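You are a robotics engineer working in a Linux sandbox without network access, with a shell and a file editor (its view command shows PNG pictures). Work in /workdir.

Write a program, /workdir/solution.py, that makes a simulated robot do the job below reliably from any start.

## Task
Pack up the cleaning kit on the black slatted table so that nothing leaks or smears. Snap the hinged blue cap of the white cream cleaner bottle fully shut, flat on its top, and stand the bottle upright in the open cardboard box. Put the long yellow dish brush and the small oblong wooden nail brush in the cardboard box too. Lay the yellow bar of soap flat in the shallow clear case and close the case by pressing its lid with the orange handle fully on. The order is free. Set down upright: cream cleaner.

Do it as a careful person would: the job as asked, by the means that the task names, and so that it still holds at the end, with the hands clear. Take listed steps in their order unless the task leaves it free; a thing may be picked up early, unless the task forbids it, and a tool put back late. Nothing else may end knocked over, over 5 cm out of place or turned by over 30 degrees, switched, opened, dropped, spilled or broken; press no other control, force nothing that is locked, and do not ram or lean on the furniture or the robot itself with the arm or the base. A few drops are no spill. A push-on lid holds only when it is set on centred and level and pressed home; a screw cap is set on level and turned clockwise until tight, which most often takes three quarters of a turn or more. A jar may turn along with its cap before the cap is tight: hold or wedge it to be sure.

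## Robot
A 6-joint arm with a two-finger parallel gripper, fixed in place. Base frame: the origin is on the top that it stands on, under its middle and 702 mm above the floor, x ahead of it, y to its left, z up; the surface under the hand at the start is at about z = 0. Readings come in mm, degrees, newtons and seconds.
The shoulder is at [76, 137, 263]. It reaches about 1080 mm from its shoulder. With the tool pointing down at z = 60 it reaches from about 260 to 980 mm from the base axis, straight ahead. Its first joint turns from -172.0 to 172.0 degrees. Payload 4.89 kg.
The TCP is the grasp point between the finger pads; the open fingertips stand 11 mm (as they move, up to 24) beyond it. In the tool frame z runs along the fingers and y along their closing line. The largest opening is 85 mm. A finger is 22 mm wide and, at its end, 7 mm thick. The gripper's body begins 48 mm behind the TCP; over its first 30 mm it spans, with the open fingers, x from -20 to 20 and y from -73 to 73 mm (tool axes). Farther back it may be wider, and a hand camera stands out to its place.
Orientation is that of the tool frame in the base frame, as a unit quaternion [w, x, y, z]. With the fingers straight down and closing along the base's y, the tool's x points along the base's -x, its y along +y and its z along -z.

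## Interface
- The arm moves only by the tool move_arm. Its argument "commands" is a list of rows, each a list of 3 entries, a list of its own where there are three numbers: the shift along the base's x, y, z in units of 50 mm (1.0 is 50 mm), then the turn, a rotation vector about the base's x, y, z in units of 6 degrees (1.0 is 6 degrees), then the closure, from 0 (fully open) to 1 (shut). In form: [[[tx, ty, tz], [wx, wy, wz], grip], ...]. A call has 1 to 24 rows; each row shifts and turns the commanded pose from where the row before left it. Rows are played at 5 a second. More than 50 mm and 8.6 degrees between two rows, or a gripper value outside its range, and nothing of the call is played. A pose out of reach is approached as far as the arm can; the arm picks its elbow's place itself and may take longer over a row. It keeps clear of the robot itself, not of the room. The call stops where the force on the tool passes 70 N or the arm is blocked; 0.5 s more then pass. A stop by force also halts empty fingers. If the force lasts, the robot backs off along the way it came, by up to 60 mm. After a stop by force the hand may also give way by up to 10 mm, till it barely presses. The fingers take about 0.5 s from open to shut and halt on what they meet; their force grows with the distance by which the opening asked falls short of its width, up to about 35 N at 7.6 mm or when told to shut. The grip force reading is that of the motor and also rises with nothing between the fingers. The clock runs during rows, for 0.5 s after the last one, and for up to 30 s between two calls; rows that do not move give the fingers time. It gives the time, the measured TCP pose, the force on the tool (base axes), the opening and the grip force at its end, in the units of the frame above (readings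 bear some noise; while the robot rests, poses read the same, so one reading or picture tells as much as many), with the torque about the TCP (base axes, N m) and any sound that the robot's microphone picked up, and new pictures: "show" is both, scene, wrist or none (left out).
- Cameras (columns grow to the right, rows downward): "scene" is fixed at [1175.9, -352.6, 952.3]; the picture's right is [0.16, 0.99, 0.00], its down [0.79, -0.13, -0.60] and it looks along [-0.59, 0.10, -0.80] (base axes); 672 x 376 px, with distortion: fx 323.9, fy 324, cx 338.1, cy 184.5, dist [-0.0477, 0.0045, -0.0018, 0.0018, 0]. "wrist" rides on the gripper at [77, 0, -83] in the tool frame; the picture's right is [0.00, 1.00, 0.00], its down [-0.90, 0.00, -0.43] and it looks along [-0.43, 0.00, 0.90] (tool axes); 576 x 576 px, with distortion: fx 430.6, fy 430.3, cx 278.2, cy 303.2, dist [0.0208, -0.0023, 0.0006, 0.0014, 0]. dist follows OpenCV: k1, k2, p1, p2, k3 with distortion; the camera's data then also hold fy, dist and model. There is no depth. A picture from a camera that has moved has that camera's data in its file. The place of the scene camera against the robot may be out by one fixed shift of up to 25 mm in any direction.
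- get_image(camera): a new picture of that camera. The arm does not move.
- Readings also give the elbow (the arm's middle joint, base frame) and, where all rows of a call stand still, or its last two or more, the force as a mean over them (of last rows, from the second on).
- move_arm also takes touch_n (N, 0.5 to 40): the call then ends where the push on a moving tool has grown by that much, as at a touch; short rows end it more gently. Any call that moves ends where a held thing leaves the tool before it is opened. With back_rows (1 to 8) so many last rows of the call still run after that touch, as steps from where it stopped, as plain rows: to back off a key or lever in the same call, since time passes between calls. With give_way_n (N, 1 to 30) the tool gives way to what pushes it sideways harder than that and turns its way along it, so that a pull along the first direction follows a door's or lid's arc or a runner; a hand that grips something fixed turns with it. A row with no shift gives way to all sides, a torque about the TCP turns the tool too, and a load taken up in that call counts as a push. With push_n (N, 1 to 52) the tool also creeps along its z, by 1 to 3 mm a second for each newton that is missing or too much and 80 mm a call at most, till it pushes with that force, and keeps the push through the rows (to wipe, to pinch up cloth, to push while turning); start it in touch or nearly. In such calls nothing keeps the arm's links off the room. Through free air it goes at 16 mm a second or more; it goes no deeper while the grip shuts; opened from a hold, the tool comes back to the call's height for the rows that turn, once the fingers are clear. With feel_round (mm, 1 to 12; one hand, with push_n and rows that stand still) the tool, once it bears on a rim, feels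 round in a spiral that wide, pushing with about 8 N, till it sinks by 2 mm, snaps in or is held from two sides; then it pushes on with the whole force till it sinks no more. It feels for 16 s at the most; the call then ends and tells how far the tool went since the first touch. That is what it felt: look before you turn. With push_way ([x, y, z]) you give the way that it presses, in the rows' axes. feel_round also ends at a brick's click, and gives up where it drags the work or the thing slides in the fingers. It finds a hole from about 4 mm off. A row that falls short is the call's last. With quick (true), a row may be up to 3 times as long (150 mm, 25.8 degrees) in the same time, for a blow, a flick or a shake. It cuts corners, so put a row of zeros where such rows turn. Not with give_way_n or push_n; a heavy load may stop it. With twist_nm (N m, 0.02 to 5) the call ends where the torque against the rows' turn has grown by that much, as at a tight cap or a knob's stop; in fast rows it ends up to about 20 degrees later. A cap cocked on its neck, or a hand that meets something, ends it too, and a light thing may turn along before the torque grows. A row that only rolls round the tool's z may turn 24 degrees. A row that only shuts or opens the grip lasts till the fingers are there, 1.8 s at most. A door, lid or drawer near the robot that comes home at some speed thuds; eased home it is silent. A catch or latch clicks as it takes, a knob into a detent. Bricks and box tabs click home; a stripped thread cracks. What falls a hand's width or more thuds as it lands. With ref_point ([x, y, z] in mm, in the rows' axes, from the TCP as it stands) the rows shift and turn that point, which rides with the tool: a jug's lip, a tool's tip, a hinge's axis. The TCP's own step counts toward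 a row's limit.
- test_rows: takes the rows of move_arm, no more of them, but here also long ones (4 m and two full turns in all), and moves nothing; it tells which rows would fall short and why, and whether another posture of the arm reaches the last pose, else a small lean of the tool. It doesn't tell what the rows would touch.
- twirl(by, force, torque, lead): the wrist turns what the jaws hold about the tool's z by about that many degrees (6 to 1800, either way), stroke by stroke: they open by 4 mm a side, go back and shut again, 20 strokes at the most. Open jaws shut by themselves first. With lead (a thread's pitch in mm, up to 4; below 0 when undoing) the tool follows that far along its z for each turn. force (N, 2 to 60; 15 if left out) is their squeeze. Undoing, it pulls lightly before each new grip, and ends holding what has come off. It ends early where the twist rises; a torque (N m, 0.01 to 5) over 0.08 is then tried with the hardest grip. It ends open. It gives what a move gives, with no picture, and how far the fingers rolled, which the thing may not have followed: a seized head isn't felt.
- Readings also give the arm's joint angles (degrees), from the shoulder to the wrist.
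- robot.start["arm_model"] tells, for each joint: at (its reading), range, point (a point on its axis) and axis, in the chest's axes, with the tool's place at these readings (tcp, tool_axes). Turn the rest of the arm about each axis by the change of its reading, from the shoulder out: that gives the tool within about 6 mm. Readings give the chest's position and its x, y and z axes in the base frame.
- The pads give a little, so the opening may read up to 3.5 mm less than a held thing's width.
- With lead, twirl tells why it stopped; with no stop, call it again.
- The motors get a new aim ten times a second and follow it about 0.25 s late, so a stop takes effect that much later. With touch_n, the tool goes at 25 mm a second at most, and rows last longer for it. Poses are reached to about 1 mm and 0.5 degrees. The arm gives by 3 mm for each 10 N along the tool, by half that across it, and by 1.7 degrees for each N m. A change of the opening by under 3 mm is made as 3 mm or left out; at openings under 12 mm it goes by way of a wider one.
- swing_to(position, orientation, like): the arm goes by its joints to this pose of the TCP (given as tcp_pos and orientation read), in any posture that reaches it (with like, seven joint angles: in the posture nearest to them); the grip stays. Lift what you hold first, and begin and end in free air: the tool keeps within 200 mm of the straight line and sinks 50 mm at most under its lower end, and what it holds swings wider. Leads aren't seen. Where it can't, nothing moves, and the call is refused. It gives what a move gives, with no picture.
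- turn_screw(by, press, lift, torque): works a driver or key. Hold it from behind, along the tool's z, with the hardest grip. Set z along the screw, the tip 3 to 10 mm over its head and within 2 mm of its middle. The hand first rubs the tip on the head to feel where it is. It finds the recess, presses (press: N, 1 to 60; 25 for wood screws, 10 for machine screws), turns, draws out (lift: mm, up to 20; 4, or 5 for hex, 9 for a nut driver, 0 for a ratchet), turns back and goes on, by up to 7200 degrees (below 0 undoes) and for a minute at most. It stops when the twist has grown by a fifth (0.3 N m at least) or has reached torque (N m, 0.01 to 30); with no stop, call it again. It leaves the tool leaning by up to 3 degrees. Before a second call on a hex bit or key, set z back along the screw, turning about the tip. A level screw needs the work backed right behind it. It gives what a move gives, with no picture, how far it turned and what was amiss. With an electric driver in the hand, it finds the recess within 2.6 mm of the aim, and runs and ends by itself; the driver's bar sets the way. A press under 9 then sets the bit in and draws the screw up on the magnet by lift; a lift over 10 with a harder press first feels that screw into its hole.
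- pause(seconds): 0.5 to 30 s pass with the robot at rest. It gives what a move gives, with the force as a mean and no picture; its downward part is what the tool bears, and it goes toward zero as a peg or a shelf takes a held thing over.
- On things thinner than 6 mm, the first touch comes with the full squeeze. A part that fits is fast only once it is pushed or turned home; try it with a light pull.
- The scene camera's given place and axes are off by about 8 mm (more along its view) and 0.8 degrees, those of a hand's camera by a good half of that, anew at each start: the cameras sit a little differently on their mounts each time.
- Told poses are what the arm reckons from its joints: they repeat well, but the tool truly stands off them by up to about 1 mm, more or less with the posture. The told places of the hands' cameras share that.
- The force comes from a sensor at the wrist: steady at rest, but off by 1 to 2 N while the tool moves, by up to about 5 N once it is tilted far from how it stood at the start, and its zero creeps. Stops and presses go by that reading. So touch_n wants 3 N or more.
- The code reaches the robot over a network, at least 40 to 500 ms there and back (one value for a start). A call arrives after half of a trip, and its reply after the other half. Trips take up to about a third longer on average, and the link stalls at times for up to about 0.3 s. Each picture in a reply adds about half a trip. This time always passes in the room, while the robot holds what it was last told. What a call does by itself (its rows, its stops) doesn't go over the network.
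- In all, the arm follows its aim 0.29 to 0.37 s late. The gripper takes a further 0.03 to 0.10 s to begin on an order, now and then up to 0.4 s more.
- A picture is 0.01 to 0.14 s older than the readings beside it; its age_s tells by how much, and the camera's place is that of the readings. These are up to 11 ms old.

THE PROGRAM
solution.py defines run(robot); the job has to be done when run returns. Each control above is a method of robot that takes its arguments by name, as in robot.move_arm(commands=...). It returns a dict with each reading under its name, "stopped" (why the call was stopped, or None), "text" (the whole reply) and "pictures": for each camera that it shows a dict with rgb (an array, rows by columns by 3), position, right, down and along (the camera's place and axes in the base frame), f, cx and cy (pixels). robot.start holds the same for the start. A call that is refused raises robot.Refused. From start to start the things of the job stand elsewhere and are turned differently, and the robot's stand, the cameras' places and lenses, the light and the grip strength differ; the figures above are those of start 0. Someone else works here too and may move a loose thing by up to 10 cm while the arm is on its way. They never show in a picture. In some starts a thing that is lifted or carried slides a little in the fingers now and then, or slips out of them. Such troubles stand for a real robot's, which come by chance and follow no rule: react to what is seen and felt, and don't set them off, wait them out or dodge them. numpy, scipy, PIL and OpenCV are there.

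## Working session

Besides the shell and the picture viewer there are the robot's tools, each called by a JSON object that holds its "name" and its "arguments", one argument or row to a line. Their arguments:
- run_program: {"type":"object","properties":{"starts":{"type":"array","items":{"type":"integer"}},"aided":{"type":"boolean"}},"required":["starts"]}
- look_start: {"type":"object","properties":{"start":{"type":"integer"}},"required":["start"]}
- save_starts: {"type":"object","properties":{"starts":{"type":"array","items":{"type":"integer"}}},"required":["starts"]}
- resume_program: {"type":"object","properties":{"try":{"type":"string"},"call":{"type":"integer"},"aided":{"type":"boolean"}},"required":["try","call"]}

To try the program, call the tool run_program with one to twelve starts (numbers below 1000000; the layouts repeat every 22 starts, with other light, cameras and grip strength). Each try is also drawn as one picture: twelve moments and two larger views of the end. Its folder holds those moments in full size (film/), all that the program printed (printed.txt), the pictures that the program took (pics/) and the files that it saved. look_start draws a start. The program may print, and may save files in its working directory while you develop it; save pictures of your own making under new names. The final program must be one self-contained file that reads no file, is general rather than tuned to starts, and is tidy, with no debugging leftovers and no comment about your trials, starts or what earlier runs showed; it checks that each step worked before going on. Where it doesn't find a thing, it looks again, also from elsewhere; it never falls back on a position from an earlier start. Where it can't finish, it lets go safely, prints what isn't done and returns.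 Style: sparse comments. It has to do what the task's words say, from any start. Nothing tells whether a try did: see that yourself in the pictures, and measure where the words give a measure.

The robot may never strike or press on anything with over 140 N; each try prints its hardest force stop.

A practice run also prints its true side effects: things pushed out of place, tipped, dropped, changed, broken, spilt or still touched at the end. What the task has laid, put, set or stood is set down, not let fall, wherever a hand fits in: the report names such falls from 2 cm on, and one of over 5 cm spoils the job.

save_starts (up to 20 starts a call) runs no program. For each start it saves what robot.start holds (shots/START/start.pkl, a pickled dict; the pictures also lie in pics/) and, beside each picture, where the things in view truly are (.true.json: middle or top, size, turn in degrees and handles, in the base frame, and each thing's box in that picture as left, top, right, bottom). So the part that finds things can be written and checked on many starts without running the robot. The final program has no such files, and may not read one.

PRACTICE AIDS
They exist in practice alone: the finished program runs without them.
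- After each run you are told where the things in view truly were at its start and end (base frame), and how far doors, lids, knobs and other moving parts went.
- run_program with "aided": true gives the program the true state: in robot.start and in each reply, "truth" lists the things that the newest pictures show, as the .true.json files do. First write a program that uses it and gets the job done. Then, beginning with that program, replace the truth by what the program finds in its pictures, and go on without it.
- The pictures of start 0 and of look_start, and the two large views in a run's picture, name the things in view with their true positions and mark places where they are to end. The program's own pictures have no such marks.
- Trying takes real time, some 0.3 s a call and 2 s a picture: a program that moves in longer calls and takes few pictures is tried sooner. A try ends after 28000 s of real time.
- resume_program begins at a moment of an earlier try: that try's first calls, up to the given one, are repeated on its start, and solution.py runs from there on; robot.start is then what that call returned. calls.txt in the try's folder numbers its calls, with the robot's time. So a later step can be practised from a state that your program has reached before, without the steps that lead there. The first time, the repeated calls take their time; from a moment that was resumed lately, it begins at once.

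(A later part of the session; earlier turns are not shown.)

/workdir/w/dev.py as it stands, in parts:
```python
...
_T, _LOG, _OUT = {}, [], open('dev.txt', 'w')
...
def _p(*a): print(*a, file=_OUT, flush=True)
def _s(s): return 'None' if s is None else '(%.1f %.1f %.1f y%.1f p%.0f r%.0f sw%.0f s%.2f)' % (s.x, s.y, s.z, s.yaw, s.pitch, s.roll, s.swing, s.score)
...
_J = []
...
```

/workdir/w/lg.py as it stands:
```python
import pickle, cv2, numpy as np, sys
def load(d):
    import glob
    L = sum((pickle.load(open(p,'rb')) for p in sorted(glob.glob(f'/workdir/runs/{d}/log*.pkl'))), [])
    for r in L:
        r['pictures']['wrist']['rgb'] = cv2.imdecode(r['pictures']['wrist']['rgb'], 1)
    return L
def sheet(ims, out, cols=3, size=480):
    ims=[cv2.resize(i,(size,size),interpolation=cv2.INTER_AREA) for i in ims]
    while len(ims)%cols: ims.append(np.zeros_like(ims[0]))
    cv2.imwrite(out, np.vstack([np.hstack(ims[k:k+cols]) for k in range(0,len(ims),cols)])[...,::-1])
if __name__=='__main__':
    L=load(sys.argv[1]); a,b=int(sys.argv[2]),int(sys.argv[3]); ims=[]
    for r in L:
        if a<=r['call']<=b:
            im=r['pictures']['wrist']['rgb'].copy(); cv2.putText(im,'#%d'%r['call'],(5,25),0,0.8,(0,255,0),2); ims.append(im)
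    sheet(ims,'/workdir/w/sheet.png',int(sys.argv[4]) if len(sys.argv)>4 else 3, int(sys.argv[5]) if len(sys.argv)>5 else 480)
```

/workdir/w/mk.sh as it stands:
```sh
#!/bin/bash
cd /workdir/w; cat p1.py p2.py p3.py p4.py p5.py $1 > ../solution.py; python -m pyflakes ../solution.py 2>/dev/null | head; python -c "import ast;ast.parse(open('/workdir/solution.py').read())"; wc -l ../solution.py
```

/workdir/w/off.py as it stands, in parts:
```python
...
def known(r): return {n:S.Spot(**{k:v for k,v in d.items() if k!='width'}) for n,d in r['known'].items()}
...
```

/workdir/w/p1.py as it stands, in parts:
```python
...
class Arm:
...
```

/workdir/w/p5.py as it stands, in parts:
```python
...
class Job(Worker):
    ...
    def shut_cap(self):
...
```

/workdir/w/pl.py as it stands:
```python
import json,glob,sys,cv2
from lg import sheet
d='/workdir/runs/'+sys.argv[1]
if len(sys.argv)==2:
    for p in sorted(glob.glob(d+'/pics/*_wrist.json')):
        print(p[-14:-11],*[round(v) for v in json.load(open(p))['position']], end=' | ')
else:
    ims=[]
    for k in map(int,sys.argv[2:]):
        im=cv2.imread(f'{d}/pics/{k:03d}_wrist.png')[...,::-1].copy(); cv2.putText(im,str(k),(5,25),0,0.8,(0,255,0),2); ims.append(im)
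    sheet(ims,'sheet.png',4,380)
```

{"name": "run_program", "arguments": {
  "starts": [70,77,64,71,74],
  "aided": true
}}

```text
start 70: the program ran to its end; ended at 188 s after 70 calls; force stops 0; side effects: none; picture: runs/031_start70/film.png
truly, at the start (base frame, mm): cream cleaner flip lid middle [543.0, 9.0, 224.0], turned to 110.0 degrees (shut 0.0, open 150.0); cream cleaner middle [520.0, 30.0, 103.0], turned -132.0 degrees; carton top [824.0, -85.0, 6.0], turned -54.0 degrees; dish brush middle [267.0, -404.0, 20.0], turned 139.0 degrees; dispatch carton middle [823.0, -89.0, 65.0], turned -54.0 degrees; nail brush middle [437.0, -143.0, 17.0], turned -66.0 degrees; bar of soap middle [331.0, -264.0, 15.0], turned 44.0 degrees; clear case top [649.0, -305.0, 4.0], turned 158.0 degrees; clear case middle [649.0, -305.0, 17.0], turned 158.0 degrees
truly, at the end (base frame, mm): cream cleaner flip lid middle [734.0, -46.0, 216.0], turned to -0.0 degrees (shut 0.0, open 150.0); cream cleaner middle [734.0, -46.0, 109.0], turned 120.0 degrees; carton top [824.0, -85.0, 6.0], turned -54.0 degrees; dish brush middle [267.0, -404.0, 20.0], turned 139.0 degrees; dispatch carton middle [823.0, -89.0, 65.0], turned -54.0 degrees; nail brush middle [437.0, -143.0, 17.0], turned -66.0 degrees; bar of soap middle [331.0, -264.0, 15.0], turned 44.0 degrees; clear case top [649.0, -305.0, 4.0], turned 158.0 degrees; clear case middle [649.0, -305.0, 17.0], turned 158.0 degrees
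truly, parts that move: cream cleaner flip lid turns from 0 (shut) to 150 (open) degrees: 110 at the start, -0 to 110 on the way, -0 at the end
The cleaning kit is packed.

start 77: the program ran to its end; ended at 178 s after 72 calls; force stops 0; side effects: none; picture: runs/031_start77/film.png
truly, at the start (base frame, mm): cream cleaner flip lid middle [653.0, -70.0, 224.0], turned to 110.0 degrees (shut 0.0, open 150.0); cream cleaner middle [682.0, -61.0, 103.0], turned 106.0 degrees; carton top [972.0, -136.0, 6.0], turned -38.0 degrees; dish brush middle [465.0, -486.0, 20.0], turned 84.0 degrees; dispatch carton middle [972.0, -140.0, 65.0], turned -38.0 degrees; nail brush middle [412.0, -296.0, 17.0], turned 136.0 degrees; bar of soap middle [574.0, -218.0, 15.0], turned -176.0 degrees; clear case top [808.0, -340.0, 4.0], turned -32.0 degrees; clear case middle [808.0, -340.0, 17.0], turned -32.0 degrees
truly, at the end (base frame, mm): cream cleaner flip lid middle [863.0, -121.0, 216.0], turned to -0.0 degrees (shut 0.0, open 150.0); cream cleaner middle [863.0, -122.0, 109.0], turned 138.0 degrees; carton top [972.0, -136.0, 6.0], turned -38.0 degrees; dish brush middle [465.0, -486.0, 20.0], turned 84.0 degrees; dispatch carton middle [972.0, -140.0, 65.0], turned -38.0 degrees; nail brush middle [412.0, -296.0, 17.0], turned 136.0 degrees; bar of soap middle [574.0, -218.0, 15.0], turned -176.0 degrees; clear case top [808.0, -340.0, 4.0], turned -32.0 degrees; clear case middle [808.0, -340.0, 17.0], turned -32.0 degrees
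truly, parts that move: cream cleaner flip lid turns from 0 (shut) to 150 (open) degrees: 110 at the start, -0 to 110 on the way, -0 at the end
The cleaning kit is packed.

start 64: the program ran to its end; ended at 229 s after 91 calls; force stops 0; side effects: none; picture: runs/031_start64/film.png
truly, at the start (base frame, mm): cream cleaner flip lid middle [449.0, -73.0, 224.0], turned to 110.0 degrees (shut 0.0, open 150.0); cream cleaner middle [425.0, -92.0, 103.0], turned -51.0 degrees; carton top [767.0, 9.0, 6.0], turned 151.0 degrees; dish brush middle [279.0, -339.0, 20.0], turned -24.0 degrees; dispatch carton middle [766.0, 12.0, 65.0], turned 151.0 degrees; nail brush middle [472.0, -382.0, 17.0], turned 144.0 degrees; bar of soap middle [368.0, -212.0, 15.0], turned -45.0 degrees; clear case top [620.0, -295.0, 4.0], turned -49.0 degrees; clear case middle [620.0, -295.0, 17.0], turned -49.0 degrees
truly, at the end (base frame, mm): cream cleaner flip lid middle [668.0, 6.0, 216.0], turned to -0.0 degrees (shut 0.0, open 150.0); cream cleaner middle [668.0, 7.0, 109.0], turned -27.0 degrees; carton top [767.0, 9.0, 6.0], turned 151.0 degrees; dish brush middle [279.0, -339.0, 20.0], turned -24.0 degrees; dispatch carton middle [766.0, 12.0, 65.0], turned 151.0 degrees; nail brush middle [472.0, -382.0, 17.0], turned 144.0 degrees; bar of soap middle [368.0, -212.0, 15.0], turned -45.0 degrees; clear case top [620.0, -295.0, 4.0], turned -49.0 degrees; clear case middle [620.0, -295.0, 17.0], turned -49.0 degrees; shoe brush sleeve middle [498.0, 249.0, 12.0]; flat brush middle [340.0, 57.0, 13.0], turned 34.0 degrees; laundry brush middle [363.0, 167.0, 36.0], turned 50.0 degrees
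truly, parts that move: cream cleaner flip lid turns from 0 (shut) to 150 (open) degrees: 110 at the start, -0 to 110 on the way, -0 at the end
dropped on purpose
The cleaning kit is packed.

start 71: the program ran to its end; ended at 226 s after 86 calls; force stops 0; side effects: none; picture: runs/031_start71/film.png
truly, at the start (base frame, mm): cream cleaner flip lid middle [463.0, -43.0, 224.0], turned to 110.0 degrees (shut 0.0, open 150.0); cream cleaner middle [438.0, -60.0, 103.0], turned -56.0 degrees; carton top [765.0, 6.0, 6.0], turned 146.0 degrees; dish brush middle [245.0, -386.0, 20.0], turned 180.0 degrees; dispatch carton middle [765.0, 9.0, 65.0], turned 146.0 degrees; nail brush middle [582.0, -248.0, 17.0], turned 73.0 degrees; bar of soap middle [465.0, -296.0, 15.0], turned -130.0 degrees; clear case top [710.0, -374.0, 4.0], turned 64.0 degrees; clear case middle [710.0, -374.0, 17.0], turned 64.0 degrees
truly, at the end (base frame, mm): cream cleaner flip lid middle [671.0, 14.0, 216.0], turned to -0.0 degrees (shut 0.0, open 150.0); cream cleaner middle [671.0, 14.0, 109.0], turned -31.0 degrees; carton top [765.0, 6.0, 6.0], turned 146.0 degrees; dish brush middle [245.0, -386.0, 20.0], turned 180.0 degrees; dispatch carton middle [765.0, 9.0, 65.0], turned 146.0 degrees; nail brush middle [582.0, -248.0, 17.0], turned 73.0 degrees; bar of soap middle [465.0, -296.0, 15.0], turned -130.0 degrees; clear case top [710.0, -374.0, 4.0], turned 64.0 degrees; clear case middle [710.0, -374.0, 17.0], turned 64.0 degrees; shoe brush middle [514.0, 239.0, 11.0], turned 35.0 degrees
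truly, parts that move: cream cleaner flip lid turns from 0 (shut) to 150 (open) degrees: 110 at the start, 0 to 110 on the way, -0 at the end
dropped on purpose
The cleaning kit is packed.

start 74: the program ran to its end; ended at 255 s after 92 calls; force stops 0; side effects: none; picture: runs/031_start74/film.png
truly, at the start (base frame, mm): cream cleaner flip lid middle [389.0, 5.0, 224.0], turned to 110.0 degrees (shut 0.0, open 150.0); cream cleaner middle [393.0, -25.0, 103.0], turned 7.0 degrees; carton top [763.0, -19.0, 6.0], turned 128.0 degrees; dish brush middle [165.0, -373.0, 20.0], turned 141.0 degrees; dispatch carton middle [764.0, -16.0, 65.0], turned 128.0 degrees; nail brush middle [356.0, -281.0, 17.0], turned 54.0 degrees; bar of soap middle [496.0, -174.0, 15.0], turned 72.0 degrees; clear case top [672.0, -318.0, 4.0], turned -45.0 degrees; clear case middle [672.0, -318.0, 17.0], turned -45.0 degrees
truly, at the end (base frame, mm): cream cleaner flip lid middle [674.0, 18.0, 216.0], turned to -0.0 degrees (shut 0.0, open 150.0); cream cleaner middle [674.0, 19.0, 109.0], turned -50.0 degrees; carton top [763.0, -19.0, 6.0], turned 128.0 degrees; dish brush middle [165.0, -373.0, 20.0], turned 141.0 degrees; dispatch carton middle [764.0, -16.0, 65.0], turned 128.0 degrees; nail brush middle [356.0, -281.0, 17.0], turned 54.0 degrees; bar of soap middle [496.0, -174.0, 15.0], turned 72.0 degrees; clear case top [672.0, -318.0, 4.0], turned -45.0 degrees; clear case middle [672.0, -318.0, 17.0], turned -45.0 degrees
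truly, parts that move: cream cleaner flip lid turns from 0 (shut) to 150 (open) degrees: 110 at the start, -0 to 110 on the way, -0 at the end
dropped on purpose
The cleaning kit is packed.
```

```bash
cd /workdir/w && for d in ../runs/031_*; do echo "== $d"; grep -E "==|bottle_slide|lower|anyhow|grasp bottle" $d/dev.txt | cut -c1-170; done; ./mk.sh; cp ../solution.py final_candidate2.py; md5sum ../solution.py; grep -nE "open\(|pickle|truth|import os|development|print\(" ../solution.py; diff final_candidate1.py final_candidate2.py
```

```text
== ../runs/031_start64
#40 t122 grasp bottle open 39.1 pose [423.7 -93.5 209.1  34.2  -0.1   0.3] local [  0.5  -0.6 209.1]
  == DROP at 0.20 [480.6 -80.8 249.4] 0.0
#52 t148 search_anyhow bottle (441.4 -90.0 0.0 y44.0 p0 r0 sw0 s0.93) err[-0.6 -2.   0. ] T[442.0, -88.0, 103.0] y-46.0 t0 cap-0.0
  == high grip
#61 t170 grasp bottle open 40.0 pose [440.7 -89.1 228.4  43.9  -0.3  -0.2] local [  0.1   1.1 228.4]
#65 t183 lower 22.1
#66 t184 bottle_slide 23.4
== ../runs/031_start70
  == high grip
#39 t123 grasp bottle open 39.4 pose [521.   29.2 228.6 143.9   0.   -0.4] local [ -0.6  -0.1 228.6]
#44 t140 lower 18.9
#45 t141 bottle_slide 20.8
== ../runs/031_start71
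#35 t115 grasp bottle open 39.6 pose [438.4 -58.9 208.3  31.4  -0.2  -0.2] local [  0.1   0.7 208.3]
  == DROP at 0.20 [473.3 -53.2 248.8] 0.0
#47 t142 search_anyhow bottle (452.5 -56.9 0.0 y32.7 p0 r0 sw0 s0.92) err[-1.5  1.1  0. ] T[454.0, -58.0, 103.0] y-54.0 t0 cap-0.0
  == high grip
#56 t166 grasp bottle open 40.0 pose [452.9 -57.4 228.5  33.    0.1   0. ] local [  0.   -0.6 228.5]
#60 t180 lower 19.1
#61 t181 bottle_slide 18.4
== ../runs/031_start74
#41 t133 grasp bottle open 39.6 pose [393.4 -26.2 209.2  96.6  -0.2   0.1] local [ -0.3  -0.1 209.2]
  == DROP at 0.20 [465.1 -19.5 248.9] 0.0
#53 t163 search_anyhow bottle (411.1 -22.9 0.0 y91.1 p0 r0 sw0 s0.89) err[-0.9  0.1  0. ] T[412.0, -23.0, 103.0] y3.0 t0 cap-0.0
  == high grip
#62 t189 grasp bottle open 40.1 pose [412.  -22.3 229.   91.3  -0.2  -0.2] local [  0.6  -0.9 229. ]
#66 t204 lower 19.1
#67 t205 bottle_slide 20.1
== ../runs/031_start77
  == high grip
#42 t120 grasp bottle open 40.0 pose [684.6 -61.  227.4  20.   -0.2   0.5] local [  0.7   0.2 227.4]
#46 t133 lower 19.1
#47 t134 bottle_slide 22.4
1688 ../solution.py
382f1cd90822b6f8bb0b3a57b9a45ebc  ../solution.py
1672:                        print(f"Setback in {words}: {setback}")
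1684:            print(f"Setback in looking over the table: {setback}")
1688:    print("Not done: " + "; ".join(left) if left else "The cleaning kit is packed.")
518c518
< BOTTLE_SIZE, CAP_TOP, HINGE, FLIP_THICKNESS = (80, 46), 207.0, 19.5, 8.6
---
> CAP_TOP, HINGE, FLIP_THICKNESS = 207.0, 19.5, 8.6
1396c1396,1397
<         spot = squared(name, self.known[name])
---
>         spot, handling = squared(name, self.known[name]), HANDLING[name]
>         shunned = [point for place, point in self.shunned if apart(place, self.known[name].point) < 20]
1399c1400
<             self.grasp(name, way[0], HANDLING[name].opening)
---
>             self.grasp(name, way[0], handling.width + 14 if len(shunned) % 2 else handling.opening)
1403d1403
<             shunned = [point for place, point in self.shunned if apart(place, self.known[name].point) < 20]
1423a1424,1429
>     def bottle_slide(self, view):
>         """How far the held bottle is seen to have slid down between the fingers."""
>         held = self.known["bottle"]
>         seen = fit_shape("bottle", [view], [replace(held, z=held.z - down) for down in range(0, 33, 3)], z=2)
>         return held.z - seen.z if seen.score > 0.6 else 0.0
> 
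1511a1518,1519
>         if name == "bottle" and high > 14:
>             high -= self.bottle_slide(self.glance())
```

{"name": "run_program", "arguments": {
  "starts": [92,93,94,95,96,97,98,99,100,101,102]
}}

```text
start 92: the program ran to its end; ended at 446 s after 184 calls; force stops 0; side effects: none; picture: runs/032_start92/film.png
truly, at the start (base frame, mm): cream cleaner flip lid middle [543.0, 9.0, 224.0], turned to 110.0 degrees (shut 0.0, open 150.0); cream cleaner middle [520.0, 30.0, 103.0], turned -132.0 degrees; carton top [824.0, -85.0, 6.0], turned -54.0 degrees; dish brush middle [267.0, -404.0, 20.0], turned 139.0 degrees; dispatch carton middle [823.0, -89.0, 65.0], turned -54.0 degrees; nail brush middle [437.0, -143.0, 17.0], turned -66.0 degrees; bar of soap middle [331.0, -264.0, 15.0], turned 44.0 degrees; clear case top [649.0, -305.0, 4.0], turned 158.0 degrees; clear case middle [649.0, -305.0, 17.0], turned 158.0 degrees; flat brush middle [340.0, 57.0, 13.0], turned 34.0 degrees; flat brush sleeve middle [338.0, 55.0, 8.0]
truly, at the end (base frame, mm): cream cleaner flip lid middle [773.0, -76.0, 216.0], turned to -0.0 degrees (shut 0.0, open 150.0); cream cleaner middle [773.0, -77.0, 109.0], turned 158.0 degrees; carton top [824.0, -85.0, 6.0], turned -54.0 degrees; dish brush middle [845.0, -69.0, 26.0], turned 133.0 degrees; dispatch carton middle [823.0, -89.0, 65.0], turned -54.0 degrees; nail brush middle [851.0, -162.0, 23.0], turned -31.0 degrees; bar of soap middle [651.0, -305.0, 19.0], turned 8.0 degrees; clear case top [649.0, -305.0, 4.0], turned 158.0 degrees; clear case middle [649.0, -305.0, 17.0], turned 158.0 degrees; clear case lid middle [648.0, -307.0, 35.0], turned -22.0 degrees; case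 handle middle [643.0, -322.0, 42.0], turned to 0.2 degrees (shut 0.0, open 180.0); utensil crock middle [1047.0, -240.0, 80.0], turned -45.0 degrees
truly, parts that move: cream cleaner flip lid turns from 0 (shut) to 150 (open) degrees: 110 at the start, -0 to 110 on the way, -0 at the end; case handle turns from 0 (shut) to 180 (open) degrees: -0 at the start, -0 to 0.3 on the way, 0.2 at the end
The cleaning kit is packed.

start 93: the program ran to its end; ended at 500 s after 182 calls; force stops 0; side effects: none; picture: runs/032_start93/film.png
truly, at the start (base frame, mm): cream cleaner flip lid middle [463.0, -43.0, 224.0], turned to 110.0 degrees (shut 0.0, open 150.0); cream cleaner middle [438.0, -60.0, 103.0], turned -56.0 degrees; carton top [765.0, 6.0, 6.0], turned 146.0 degrees; dish brush middle [245.0, -386.0, 20.0], turned 180.0 degrees; dispatch carton middle [765.0, 9.0, 65.0], turned 146.0 degrees; nail brush middle [582.0, -248.0, 17.0], turned 73.0 degrees; bar of soap middle [465.0, -296.0, 15.0], turned -130.0 degrees; clear case top [710.0, -374.0, 4.0], turned 64.0 degrees; clear case middle [710.0, -374.0, 17.0], turned 64.0 degrees
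truly, at the end (base frame, mm): cream cleaner flip lid middle [725.0, -11.0, 216.0], turned to -0.0 degrees (shut 0.0, open 150.0); cream cleaner middle [725.0, -11.0, 109.0], turned -57.0 degrees; carton top [765.0, 6.0, 6.0], turned 146.0 degrees; dish brush middle [774.0, 44.0, 26.0], turned 154.0 degrees; dispatch carton middle [765.0, 9.0, 65.0], turned 146.0 degrees; nail brush middle [820.0, -57.0, 23.0], turned -10.0 degrees; bar of soap middle [711.0, -375.0, 19.0], turned -146.0 degrees; clear case top [710.0, -374.0, 4.0], turned 64.0 degrees; clear case middle [710.0, -374.0, 17.0], turned 64.0 degrees
truly, parts that move: cream cleaner flip lid turns from 0 (shut) to 150 (open) degrees: 110 at the start, -0 to 110 on the way, -0 at the end; case handle turns from 0 (shut) to 180 (open) degrees: -0 at the start, -0 to 0.6 on the way, 0.4 at the end
The cleaning kit is packed.

start 94: the program ran to its end; ended at 448 s after 187 calls; force stops 0; side effects: none; picture: runs/032_start94/film.png
truly, at the start (base frame, mm): cream cleaner flip lid middle [559.0, -4.0, 224.0], turned to 110.0 degrees (shut 0.0, open 150.0); cream cleaner middle [540.0, 20.0, 103.0], turned -142.0 degrees; carton top [806.0, -85.0, 6.0], turned -45.0 degrees; dish brush middle [280.0, -393.0, 20.0], turned -53.0 degrees; dispatch carton middle [806.0, -88.0, 65.0], turned -45.0 degrees; nail brush middle [423.0, -112.0, 17.0], turned 28.0 degrees; bar of soap middle [372.0, -259.0, 15.0], turned -155.0 degrees; clear case top [635.0, -345.0, 4.0], turned 150.0 degrees; clear case middle [635.0, -345.0, 17.0], turned 150.0 degrees
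truly, at the end (base frame, mm): cream cleaner flip lid middle [760.0, -97.0, 216.0], turned to -0.0 degrees (shut 0.0, open 150.0); cream cleaner middle [760.0, -98.0, 109.0], turned 136.0 degrees; carton top [806.0, -85.0, 6.0], turned -45.0 degrees; dish brush middle [815.0, -61.0, 26.0], turned -33.0 degrees; dispatch carton middle [806.0, -88.0, 65.0], turned -45.0 degrees; nail brush middle [847.0, -158.0, 23.0], turned -22.0 degrees; bar of soap middle [635.0, -349.0, 19.0], turned 179.0 degrees; clear case top [634.0, -348.0, 4.0], turned 150.0 degrees; clear case middle [634.0, -348.0, 17.0], turned 150.0 degrees; utensil crock middle [1047.0, -240.0, 80.0], turned -45.0 degrees; clear case lid middle [633.0, -349.0, 35.0], turned -30.0 degrees; case handle middle [625.0, -363.0, 43.0], turned to 0.3 degrees (shut 0.0, open 180.0)
truly, parts that move: cream cleaner flip lid turns from 0 (shut) to 150 (open) degrees: 110 at the start, 0 to 110 on the way, -0 at the end; case handle turns from 0 (shut) to 180 (open) degrees: -0 at the start, -0 to 0.4 on the way, 0.3 at the end
The cleaning kit is packed.

start 95: the program ran to its end; ended at 470 s after 199 calls; force stops 0; side effects: none; picture: runs/032_start95/film.png
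truly, at the start (base frame, mm): cream cleaner flip lid middle [518.0, 90.0, 224.0], turned to 110.0 degrees (shut 0.0, open 150.0); cream cleaner middle [549.0, 86.0, 103.0], turned 84.0 degrees; carton top [793.0, -12.0, 6.0], turned -39.0 degrees; dish brush middle [344.0, -372.0, 20.0], turned -112.0 degrees; dispatch carton middle [793.0, -16.0, 65.0], turned -39.0 degrees; nail brush middle [647.0, -412.0, 17.0], turned 148.0 degrees; bar of soap middle [452.0, -214.0, 15.0], turned 141.0 degrees; clear case top [707.0, -283.0, 4.0], turned -45.0 degrees; clear case middle [707.0, -283.0, 17.0], turned -45.0 degrees; flat brush middle [376.0, 92.0, 13.0], turned 34.0 degrees; flat brush sleeve middle [373.0, 91.0, 8.0]
truly, at the end (base frame, mm): cream cleaner flip lid middle [716.0, -12.0, 216.0], turned to -0.0 degrees (shut 0.0, open 150.0); cream cleaner middle [716.0, -12.0, 109.0], turned 132.0 degrees; carton top [793.0, -12.0, 6.0], turned -39.0 degrees; dish brush middle [790.0, 20.0, 26.0], turned -28.0 degrees; dispatch carton middle [793.0, -16.0, 65.0], turned -39.0 degrees; nail brush middle [839.0, -80.0, 23.0], turned 163.0 degrees; bar of soap middle [707.0, -284.0, 19.0], turned 165.0 degrees; clear case top [707.0, -283.0, 4.0], turned -45.0 degrees; clear case middle [707.0, -283.0, 17.0], turned -45.0 degrees; clear case lid middle [706.0, -285.0, 35.0], turned -45.0 degrees; case handle middle [695.0, -296.0, 42.0], turned to 0.2 degrees (shut 0.0, open 180.0)
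truly, parts that move: cream cleaner flip lid turns from 0 (shut) to 150 (open) degrees: 110 at the start, -0 to 110 on the way, -0 at the end; case handle turns from 0 (shut) to 180 (open) degrees: -0 at the start, -0 to 0.4 on the way, 0.2 at the end
Setback in packing the dish brush: the dish brush is not where it was
The cleaning kit is packed.

start 96: the program ran to its end; ended at 950 s after 337 calls; force stops 2, the hardest at 100 N; side effects: none; picture: runs/032_start96/film.png
truly, at the start (base frame, mm): cream cleaner flip lid middle [389.0, 5.0, 224.0], turned to 110.0 degrees (shut 0.0, open 150.0); cream cleaner middle [393.0, -25.0, 103.0], turned 7.0 degrees; carton top [763.0, -19.0, 6.0], turned 128.0 degrees; dish brush middle [165.0, -373.0, 20.0], turned 141.0 degrees; dispatch carton middle [764.0, -16.0, 65.0], turned 128.0 degrees; nail brush middle [356.0, -281.0, 17.0], turned 54.0 degrees; bar of soap middle [496.0, -174.0, 15.0], turned 72.0 degrees; clear case top [672.0, -318.0, 4.0], turned -45.0 degrees; clear case middle [672.0, -318.0, 17.0], turned -45.0 degrees
truly, at the end (base frame, mm): cream cleaner flip lid middle [718.0, -40.0, 216.0], turned to -0.0 degrees (shut 0.0, open 150.0); cream cleaner middle [718.0, -40.0, 109.0], turned -43.0 degrees; carton top [763.0, -19.0, 6.0], turned 128.0 degrees; dish brush middle [775.0, 5.0, 26.0], turned -38.0 degrees; dispatch carton middle [764.0, -16.0, 65.0], turned 128.0 degrees; nail brush middle [783.0, -106.0, 23.0], turned -97.0 degrees; bar of soap middle [670.0, -317.0, 19.0], turned 14.0 degrees; clear case top [672.0, -320.0, 4.0], turned -45.0 degrees; clear case middle [672.0, -320.0, 17.0], turned -45.0 degrees; clear case lid middle [670.0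, -321.0, 35.0], turned -45.0 degrees; case handle middle [659.0, -332.0, 44.0], turned to 4.3 degrees (shut 0.0, open 180.0)
truly, parts that move: cream cleaner flip lid turns from 0 (shut) to 150 (open) degrees: 110 at the start, -0 to 142 on the way, -0 at the end; case handle turns from 0 (shut) to 180 (open) degrees: -0 at the start, -0 to 6 on the way, 4.3 at the end
Setback in shutting the cap: the cap was not under the fingers
Setback in shutting the cap: the bottle is not where it was
Setback in shutting the cap: the bottle is not where it was
Setback in laying the soap in the case: the soap is not where it was
Setback in closing the case: it slipped out of the fingers
Setback in shutting the cap: the bottle came to bear 139 mm too high
The cleaning kit is packed.

start 97: the program ran to its end; ended at 440 s after 179 calls; force stops 0; side effects: none; picture: runs/032_start97/film.png
truly, at the start (base frame, mm): cream cleaner flip lid middle [570.0, -40.0, 224.0], turned to 110.0 degrees (shut 0.0, open 150.0); cream cleaner middle [598.0, -30.0, 103.0], turned 111.0 degrees; dish brush middle [181.0, -376.0, 20.0], turned 82.0 degrees; dispatch carton middle [806.0, -159.0, 65.0], turned -45.0 degrees; nail brush middle [450.0, -378.0, 17.0], turned 140.0 degrees; bar of soap middle [448.0, -203.0, 15.0], turned -39.0 degrees; clear case top [679.0, -332.0, 4.0], turned -44.0 degrees; clear case middle [679.0, -332.0, 17.0], turned -44.0 degrees
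truly, at the end (base frame, mm): cream cleaner flip lid middle [757.0, -151.0, 216.0], turned to -0.0 degrees (shut 0.0, open 150.0); cream cleaner middle [756.0, -151.0, 109.0], turned 107.0 degrees; carton top [806.0, -155.0, 6.0], turned -45.0 degrees; dish brush middle [824.0, -121.0, 26.0], turned 137.0 degrees; dispatch carton middle [806.0, -159.0, 65.0], turned -45.0 degrees; nail brush middle [845.0, -226.0, 23.0], turned 158.0 degrees; bar of soap middle [678.0, -331.0, 19.0], turned -14.0 degrees; clear case top [679.0, -332.0, 4.0], turned -44.0 degrees; clear case middle [679.0, -332.0, 17.0], turned -44.0 degrees; clear case lid middle [678.0, -334.0, 35.0], turned -43.0 degrees; case handle middle [667.0, -345.0, 43.0], turned to 0.2 degrees (shut 0.0, open 180.0); utensil crock middle [1047.0, -311.0, 80.0], turned -45.0 degrees
truly, parts that move: cream cleaner flip lid turns from 0 (shut) to 150 (open) degrees: 110 at the start, -0 to 110 on the way, -0 at the end; case handle turns from 0 (shut) to 180 (open) degrees: -0 at the start, -0 to 0.6 on the way, 0.2 at the end
The cleaning kit is packed.

start 98: the program ran to its end; ended at 473 s after 189 calls; force stops 0; side effects: none; picture: runs/032_start98/film.png
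truly, at the start (base frame, mm): cream cleaner flip lid middle [459.0, -64.0, 224.0], turned to 110.0 degrees (shut 0.0, open 150.0); cream cleaner middle [480.0, -85.0, 103.0], turned 44.0 degrees; dish brush middle [293.0, -399.0, 20.0], turned -43.0 degrees; dispatch carton middle [762.0, 28.0, 65.0], turned -44.0 degrees; nail brush middle [458.0, -276.0, 17.0], turned -144.0 degrees; bar of soap middle [397.0, -167.0, 15.0], turned -130.0 degrees; clear case top [720.0, -389.0, 4.0], turned -41.0 degrees; clear case middle [720.0, -389.0, 17.0], turned -41.0 degrees
truly, at the end (base frame, mm): cream cleaner flip lid middle [700.0, 21.0, 216.0], turned to -0.0 degrees (shut 0.0, open 150.0); cream cleaner middle [701.0, 21.0, 109.0], turned -46.0 degrees; carton top [762.0, 31.0, 6.0], turned -44.0 degrees; dish brush middle [770.0, 53.0, 26.0], turned -32.0 degrees; dispatch carton middle [762.0, 28.0, 65.0], turned -44.0 degrees; nail brush middle [803.0, -40.0, 23.0], turned 159.0 degrees; bar of soap middle [720.0, -389.0, 19.0], turned -72.0 degrees; clear case top [720.0, -389.0, 4.0], turned -41.0 degrees; clear case middle [720.0, -389.0, 17.0], turned -41.0 degrees
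truly, parts that move: cream cleaner flip lid turns from 0 (shut) to 150 (open) degrees: 110 at the start, -0 to 110 on the way, -0 at the end; case handle turns from 0 (shut) to 180 (open) degrees: -0 at the start, -0 to 0.4 on the way, 0.4 at the end
The cleaning kit is packed.

start 99: the program ran to its end; ended at 468 s after 185 calls; force stops 0; side effects: none; picture: runs/032_start99/film.png
truly, at the start (base frame, mm): cream cleaner flip lid middle [653.0, -70.0, 224.0], turned to 110.0 degrees (shut 0.0, open 150.0); cream cleaner middle [682.0, -61.0, 103.0], turned 106.0 degrees; carton top [972.0, -136.0, 6.0], turned -38.0 degrees; dish brush middle [465.0, -486.0, 20.0], turned 84.0 degrees; dispatch carton middle [972.0, -140.0, 65.0], turned -38.0 degrees; nail brush middle [412.0, -296.0, 17.0], turned 136.0 degrees; bar of soap middle [574.0, -218.0, 15.0], turned -176.0 degrees; clear case top [808.0, -340.0, 4.0], turned -32.0 degrees; clear case middle [808.0, -340.0, 17.0], turned -32.0 degrees
truly, at the end (base frame, mm): cream cleaner flip lid middle [874.0, -120.0, 216.0], turned to -0.0 degrees (shut 0.0, open 150.0); cream cleaner middle [874.0, -120.0, 109.0], turned 140.0 degrees; carton top [972.0, -133.0, 6.0], turned -38.0 degrees; dish brush middle [983.0, -97.0, 26.0], turned 144.0 degrees; dispatch carton middle [972.0, -137.0, 65.0], turned -38.0 degrees; nail brush middle [997.0, -195.0, 23.0], turned -172.0 degrees; bar of soap middle [809.0, -341.0, 19.0], turned 178.0 degrees; clear case top [809.0, -341.0, 4.0], turned -32.0 degrees; clear case middle [809.0, -341.0, 17.0], turned -32.0 degrees; clear case lid middle [808.0, -342.0, 35.0], turned -32.0 degrees; case handle middle [799.0, -356.0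, 42.0], turned to 0.1 degrees (shut 0.0, open 180.0)
truly, parts that move: cream cleaner flip lid turns from 0 (shut) to 150 (open) degrees: 110 at the start, 0 to 110 on the way, -0 at the end; case handle turns from 0 (shut) to 180 (open) degrees: -0 at the start, -0 to 0.5 on the way, 0.1 at the end
The cleaning kit is packed.

start 100: the program ran to its end; ended at 464 s after 191 calls; force stops 0; side effects: none; picture: runs/032_start100/film.png
truly, at the start (base frame, mm): cream cleaner flip lid middle [475.0, 38.0, 224.0], turned to 110.0 degrees (shut 0.0, open 150.0); cream cleaner middle [498.0, 17.0, 103.0], turned 48.0 degrees; carton top [882.0, -70.0, 6.0], turned -55.0 degrees; dish brush middle [398.0, -419.0, 20.0], turned 157.0 degrees; dispatch carton middle [881.0, -74.0, 65.0], turned -55.0 degrees; nail brush middle [488.0, -287.0, 17.0], turned -170.0 degrees; bar of soap middle [401.0, -220.0, 15.0], turned 84.0 degrees; clear case top [743.0, -318.0, 4.0], turned -45.0 degrees; clear case middle [743.0, -318.0, 17.0], turned -45.0 degrees
truly, at the end (base frame, mm): cream cleaner flip lid middle [834.0, -60.0, 216.0], turned to -0.0 degrees (shut 0.0, open 150.0); cream cleaner middle [834.0, -60.0, 109.0], turned -22.0 degrees; carton top [883.0, -70.0, 6.0], turned -55.0 degrees; dish brush middle [914.0, -49.0, 26.0], turned 133.0 degrees; dispatch carton middle [881.0, -74.0, 65.0], turned -55.0 degrees; nail brush middle [908.0, -148.0, 23.0], turned 147.0 degrees; bar of soap middle [742.0, -318.0, 19.0], turned 105.0 degrees; clear case top [743.0, -319.0, 4.0], turned -45.0 degrees; clear case middle [743.0, -319.0, 17.0], turned -45.0 degrees; clear case lid middle [741.0, -321.0, 35.0], turned -45.0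 degrees; case handle middle [730.0, -332.0, 43.0], turned to 0.4 degrees (shut 0.0, open 180.0); utensil crock middle [1117.0, -240.0, 80.0], turned -45.0 degrees
truly, parts that move: cream cleaner flip lid turns from 0 (shut) to 150 (open) degrees: 110 at the start, -0 to 110 on the way, -0 at the end; case handle turns from 0 (shut) to 180 (open) degrees: -0 at the start, -0 to 0.5 on the way, 0.4 at the end
The cleaning kit is packed.

start 101: the program ran to its end; ended at 632 s after 237 calls; force stops 0; side effects: none; picture: runs/032_start101/film.png
truly, at the start (base frame, mm): cream cleaner flip lid middle [695.0, -46.0, 224.0], turned to 110.0 degrees (shut 0.0, open 150.0); cream cleaner middle [722.0, -60.0, 103.0], turned 62.0 degrees; carton top [994.0, -113.0, 6.0], turned -42.0 degrees; dish brush middle [287.0, -345.0, 20.0], turned -170.0 degrees; dispatch carton middle [993.0, -117.0, 65.0], turned -42.0 degrees; nail brush middle [400.0, -521.0, 17.0], turned 100.0 degrees; bar of soap middle [580.0, -309.0, 15.0], turned 20.0 degrees; clear case top [859.0, -340.0, 4.0], turned -37.0 degrees; clear case middle [859.0, -340.0, 17.0], turned -37.0 degrees
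truly, at the end (base frame, mm): cream cleaner flip lid middle [908.0, -104.0, 216.0], turned to -0.0 degrees (shut 0.0, open 150.0); cream cleaner middle [908.0, -104.0, 109.0], turned 133.0 degrees; carton top [994.0, -113.0, 6.0], turned -42.0 degrees; dish brush middle [1009.0, -80.0, 26.0], turned 140.0 degrees; dispatch carton middle [993.0, -117.0, 65.0], turned -42.0 degrees; nail brush middle [1016.0, -179.0, 23.0], turned -175.0 degrees; bar of soap middle [860.0, -341.0, 19.0], turned -7.0 degrees; clear case top [859.0, -341.0, 4.0], turned -37.0 degrees; clear case middle [859.0, -341.0, 17.0], turned -37.0 degrees; clear case lid middle [857.0, -343.0, 35.0], turned -37.0 degrees; case handle middle [848.0, -356.0, 43.0], turned to 1.0 degrees (shut 0.0, open 180.0); utensil crock middle [1188.0, -311.0, 80.0], turned -45.0 degrees
truly, parts that move: cream cleaner flip lid turns from 0 (shut) to 150 (open) degrees: 110 at the start, -0 to 110 on the way, -0 at the end; case handle turns from 0 (shut) to 180 (open) degrees: -0 at the start, -0 to 3.2 on the way, 1 at the end
Setback in packing the nail brush: it slipped out of the fingers
Setback in packing the dish brush: it slipped out of the fingers
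The cleaning kit is packed.

start 102: the program ran to its end; ended at 612 s after 212 calls; force stops 0; side effects: none; picture: runs/032_start102/film.png
truly, at the start (base frame, mm): cream cleaner flip lid middle [572.0, -114.0, 224.0], turned to 110.0 degrees (shut 0.0, open 150.0); cream cleaner middle [549.0, -95.0, 103.0], turned -130.0 degrees; dish brush middle [297.0, -318.0, 20.0], turned 125.0 degrees; dispatch carton middle [959.0, -137.0, 65.0], turned 42.0 degrees; nail brush middle [483.0, -473.0, 17.0], turned 169.0 degrees; bar of soap middle [492.0, -250.0, 15.0], turned 120.0 degrees; clear case top [813.0, -400.0, 4.0], turned 132.0 degrees; clear case middle [813.0, -400.0, 17.0], turned 132.0 degrees; laundry brush middle [505.0, 96.0, 36.0], turned 50.0 degrees; laundry brush sleeve middle [503.0, 94.0, 16.0]; flat brush middle [482.0, -14.0, 13.0], turned 34.0 degrees
truly, at the end (base frame, mm): cream cleaner flip lid middle [858.0, -156.0, 216.0], turned to -0.0 degrees (shut 0.0, open 150.0); cream cleaner middle [858.0, -156.0, 109.0], turned -138.0 degrees; carton top [955.0, -136.0, 6.0], turned 42.0 degrees; dish brush middle [984.0, -166.0, 26.0], turned -146.0 degrees; dispatch carton middle [959.0, -137.0, 65.0], turned 42.0 degrees; nail brush middle [994.0, -64.0, 23.0], turned -94.0 degrees; bar of soap middle [809.0, -404.0, 19.0], turned 101.0 degrees; clear case top [812.0, -402.0, 4.0], turned 131.0 degrees; clear case middle [812.0, -402.0, 17.0], turned 131.0 degrees; clear case lid middle [811.0, -403.0, 35.0], turned -48.0 degrees; case handle middle [799.0, -414.0, 43.0], turned to 0.6 degrees (shut 0.0, open 180.0)
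truly, parts that move: cream cleaner flip lid turns from 0 (shut) to 150 (open) degrees: 110 at the start, -0 to 110 on the way, -0 at the end; case handle turns from 0 (shut) to 180 (open) degrees: -0 at the start, -0 to 0.6 on the way, 0.6 at the end
Setback in laying the soap in the case: it slipped out of the fingers
The cleaning kit is packed.
```

View /workdir/runs/032_start96/film.png

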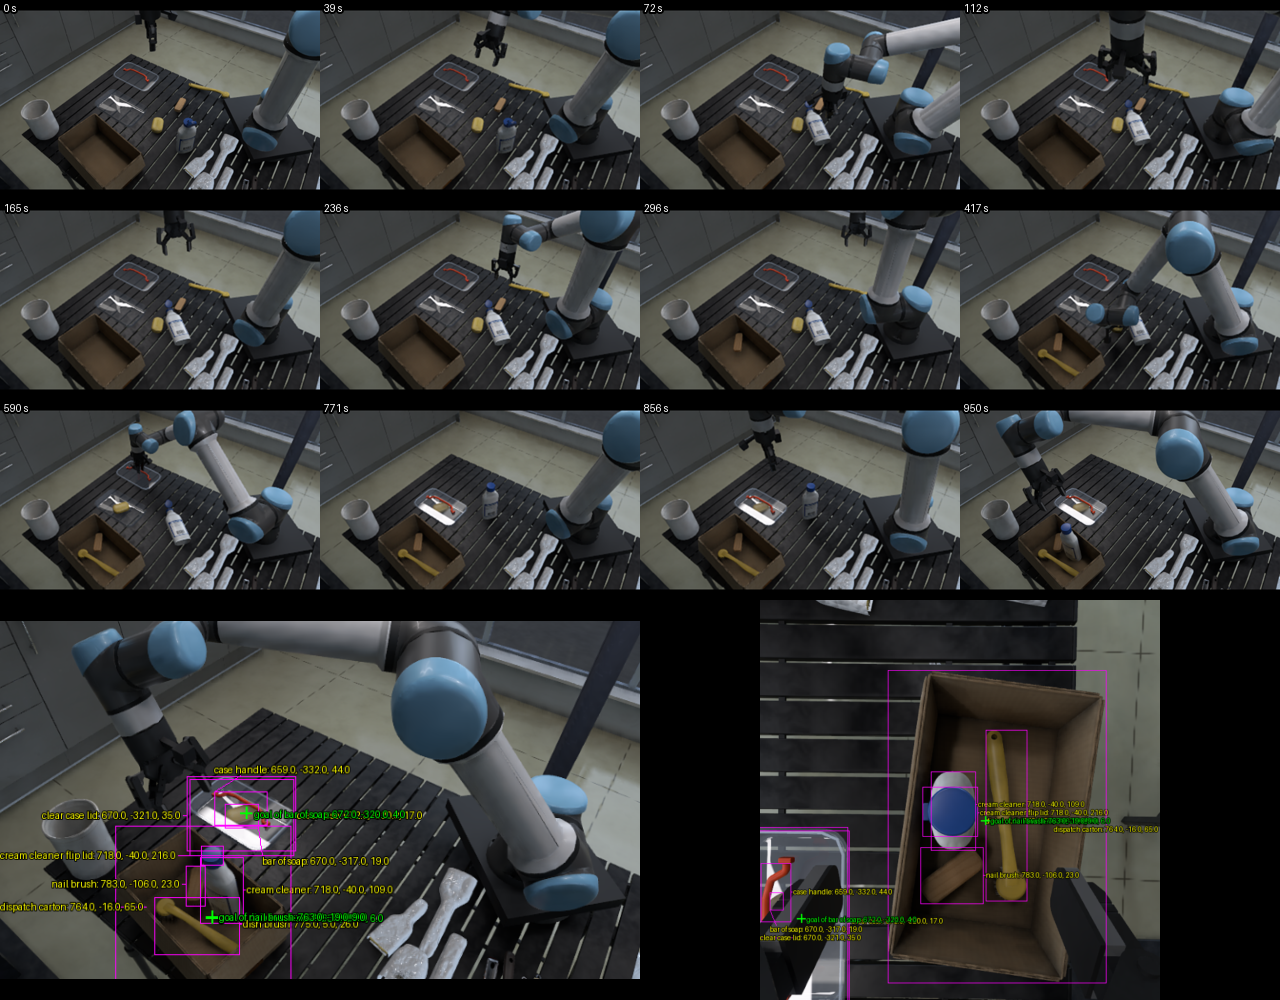

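```bash
cd /workdir/w && python pl.py 032_start96; mkdir -p keep && cp -r ../runs/032_start96/pics keep/96
```

```text
000 432 -235 538 | 001 224 -357 588 | 003 594 -483 589 | 004 645 -281 581 | 006 655 -46 600 | 007 502 -32 599 | 009 508 -244 510 | 010 450 -132 469 | 012 321 26 423 | 014 474 -218 469 | 016 393 -23 446 | 019 461 44 403 | 022 462 43 343 | 035 393 -25 446 | 037 395 -23 539 | 038 490 213 469 | 040 650 7 468 | 041 417 -164 700 | 043 746 -118 607 | 044 537 149 606 | 046 412 -161 541 | 048 508 76 469 | 049 667 -129 469 | 051 770 -18 500 | 052 414 -163 539 | 054 667 -129 469 | 055 508 75 469 | 058 421 -261 262 | 068 410 -160 540 | 070 379 92 469 | 071 619 -10 469 | 072 766 -18 500 | 074 413 -160 540 | 075 617 -8 469 | 076 379 94 469 | 079 422 -259 267 | 085 423 -258 186 | 095 763 -16 500 | 097 355 -279 414 | 101 296 -367 191 | 106 295 -367 110 | 112 795 -3 288 | 123 796 -4 264 | 125 765 -16 499 | 126 168 -370 409 | 130 218 -416 210 | 136 219 -416 128 | 141 711 32 315 | 152 710 32 281 | 154 669 -318 364 | 155 492 -172 404 | 157 551 -63 160 | 163 551 -62 79 | 173 672 -317 364 | 174 497 -172 405 | 176 553 -62 160 | 178 552 -62 78 | 183 797 -305 116 | 192 796 -306 164 | 195 674 -318 364 | 196 668 -319 404 | 198 669 -320 363 | 199 563 -582 344 | 202 497 -539 213 | 205 498 -540 132 | 210 498 -538 197 | 217 562 -581 470 | 219 350 -637 408 | 220 408 -420 408 | 221 669 -316 364 | 222 666 -317 404 | 223 672 -322 365 | 225 552 -594 469 | 226 392 -748 408 | 227 336 -532 409 | 230 485 -547 212 | 234 485 -547 131 | 240 485 -547 198 | 241 518 -495 197 | 242 546 -443 198 | 243 570 -390 198 | 244 586 -337 198 | 245 599 -283 198 | 246 598 -283 191 | 249 600 -283 146 | 264 599 -283 239 | 266 406 -160 540 | 267 345 88 469 | 268 595 20 468 | 269 765 -17 500 | 271 413 -160 539 | 272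 594 17 469 | 273 658 -234 468 | 276 422 -272 265 | 281 423 -271 182 | 289 624 83 374 | 291 625 82 352 | 294 426 -278 316 | 296 424 -279 316 | 306 424 -277 412 | 313 417 -61 539 | 314 408 192 469 | 315 636 71 469 | 316 426 -235 700 | 318 710 -59 607 | 319 721 -399 608 | 320 427 -240 539 | 321 650 -359 468 | 322 641 -101 469 | 324 498 -223 401 | 326 498 -223 342 | 342 426 -236 540 | 343 677 -193 469 | 344 511 6 468 | 345 764 -16 500 | 346 424 -232 539 | 347 511 6 469 | 348 676 -193 469 | 352 427 -315 387 | 356 427 -314 306 | 360 657 -87 457 | 370 658 -87 395 | 372 715 -42 446 | 374 663 14 408 | 376 663 14 347 | 381 716 -39 446 | 
```

```bash
cd /workdir/w && python pl.py 032_start96 16 19 22 35 46 58 85 281 289 291 294 296; sed -n 9,24p ../runs/032_start96/calls.txt | tr '\n' ';'
```

```text
9 38.6 s move_arm;10 55.8 s move_arm;11 57.9 s move_arm;12 61.6 s move_arm;13 65.8 s move_arm;14 66.9 s move_arm;15 72.2 s move_arm;16 76.2 s move_arm;17 77.7 s move_arm;18 79.2 s move_arm;19 80.7 s move_arm;20 82.2 s move_arm;21 84.1 s move_arm;22 85.8 s move_arm;23 89.7 s move_arm;24 92.2 s move_arm;
```

View /workdir/w/sheet.png

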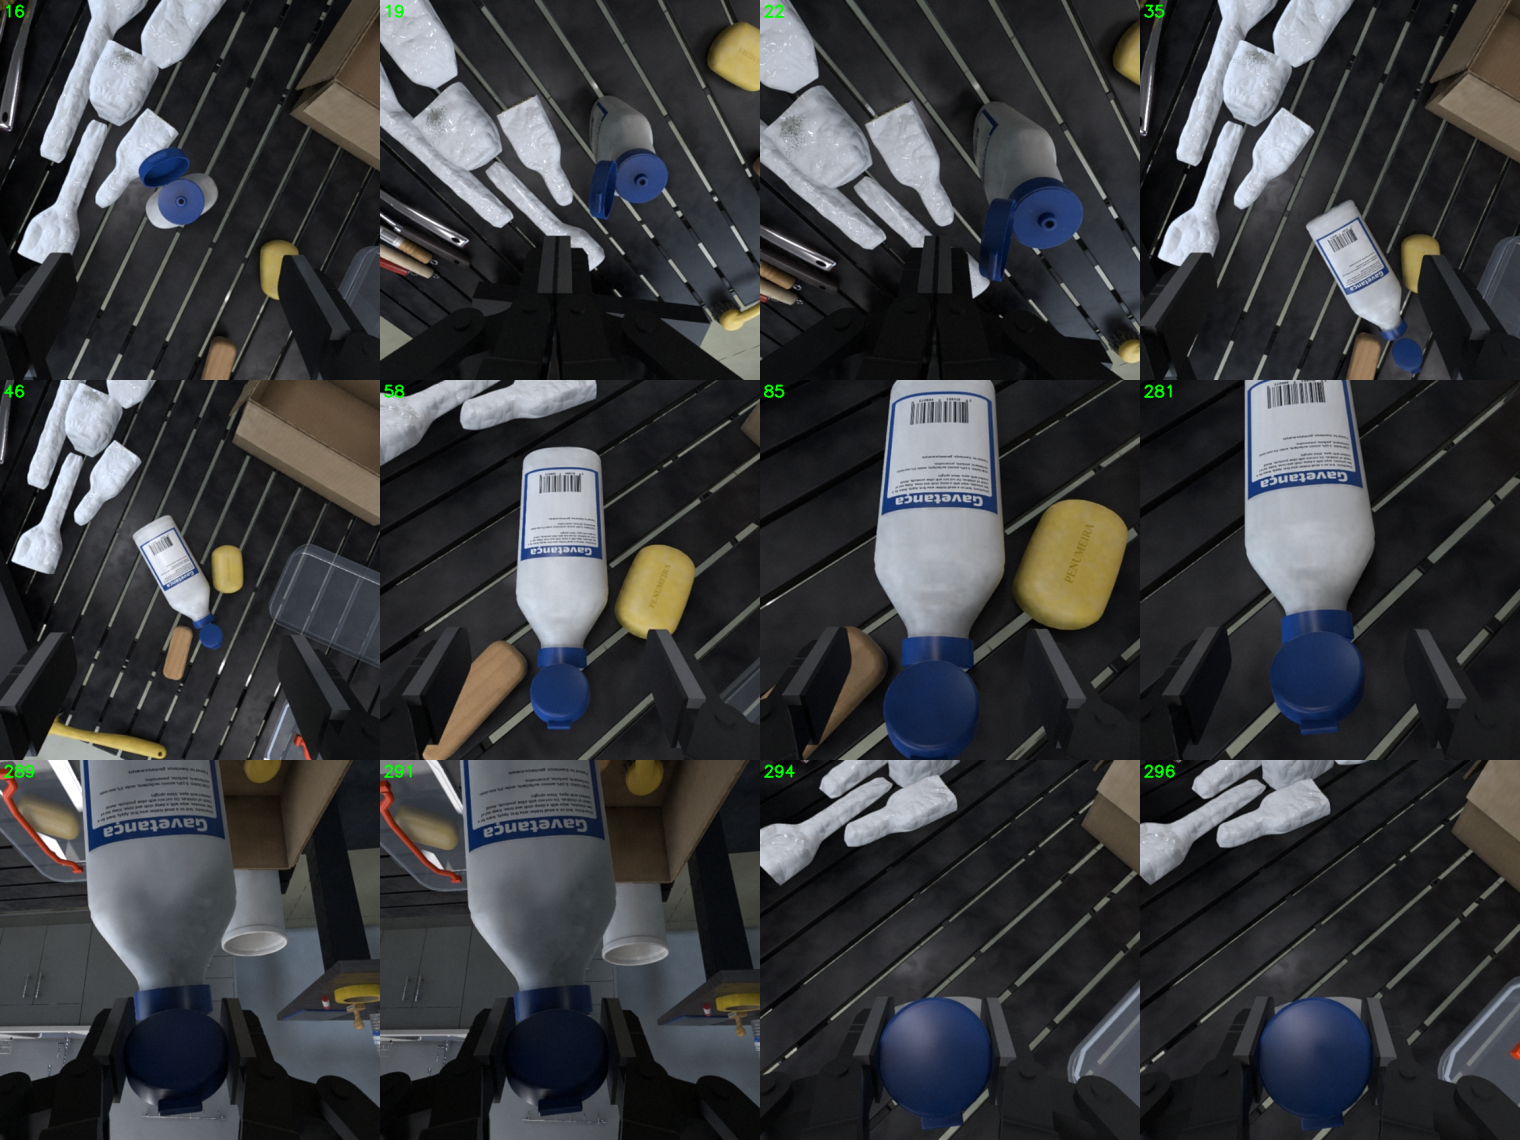

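```bash
cd /workdir/w && cat > sweep.py <<'E'
# ---- the cap only, the sweep in steps
_move = Arm.move
def _mv(self, *way, **o):
    if len(way) > 6 and o.get('speed') == 5.0:
        b = _T['cream cleaner']; _p('bottle', b); _p('flip', _T['cream cleaner flip lid']); _p('known', _s(_J[0].known['bottle']))
        for w in way:
            _move(self, w, speed=5.0, rest=3, show='wrist'); b = _T['cream cleaner']
            _p('   sweep', self.point, 'lid', _T['cream cleaner flip lid']['now'], 'tilt', b.get('tilt'), b['centre'], self.reply.get('mean force'))
        return
    return _move(self, *way, **o)
Arm.move = _mv
def _work(self):
    try: self.shut_cap(); return []
    except Setback as e: print(e); return ['cap']
Job.work = _work
E
./mk.sh "dev.py sweep.py"
```

```text
1779 ../solution.py
```

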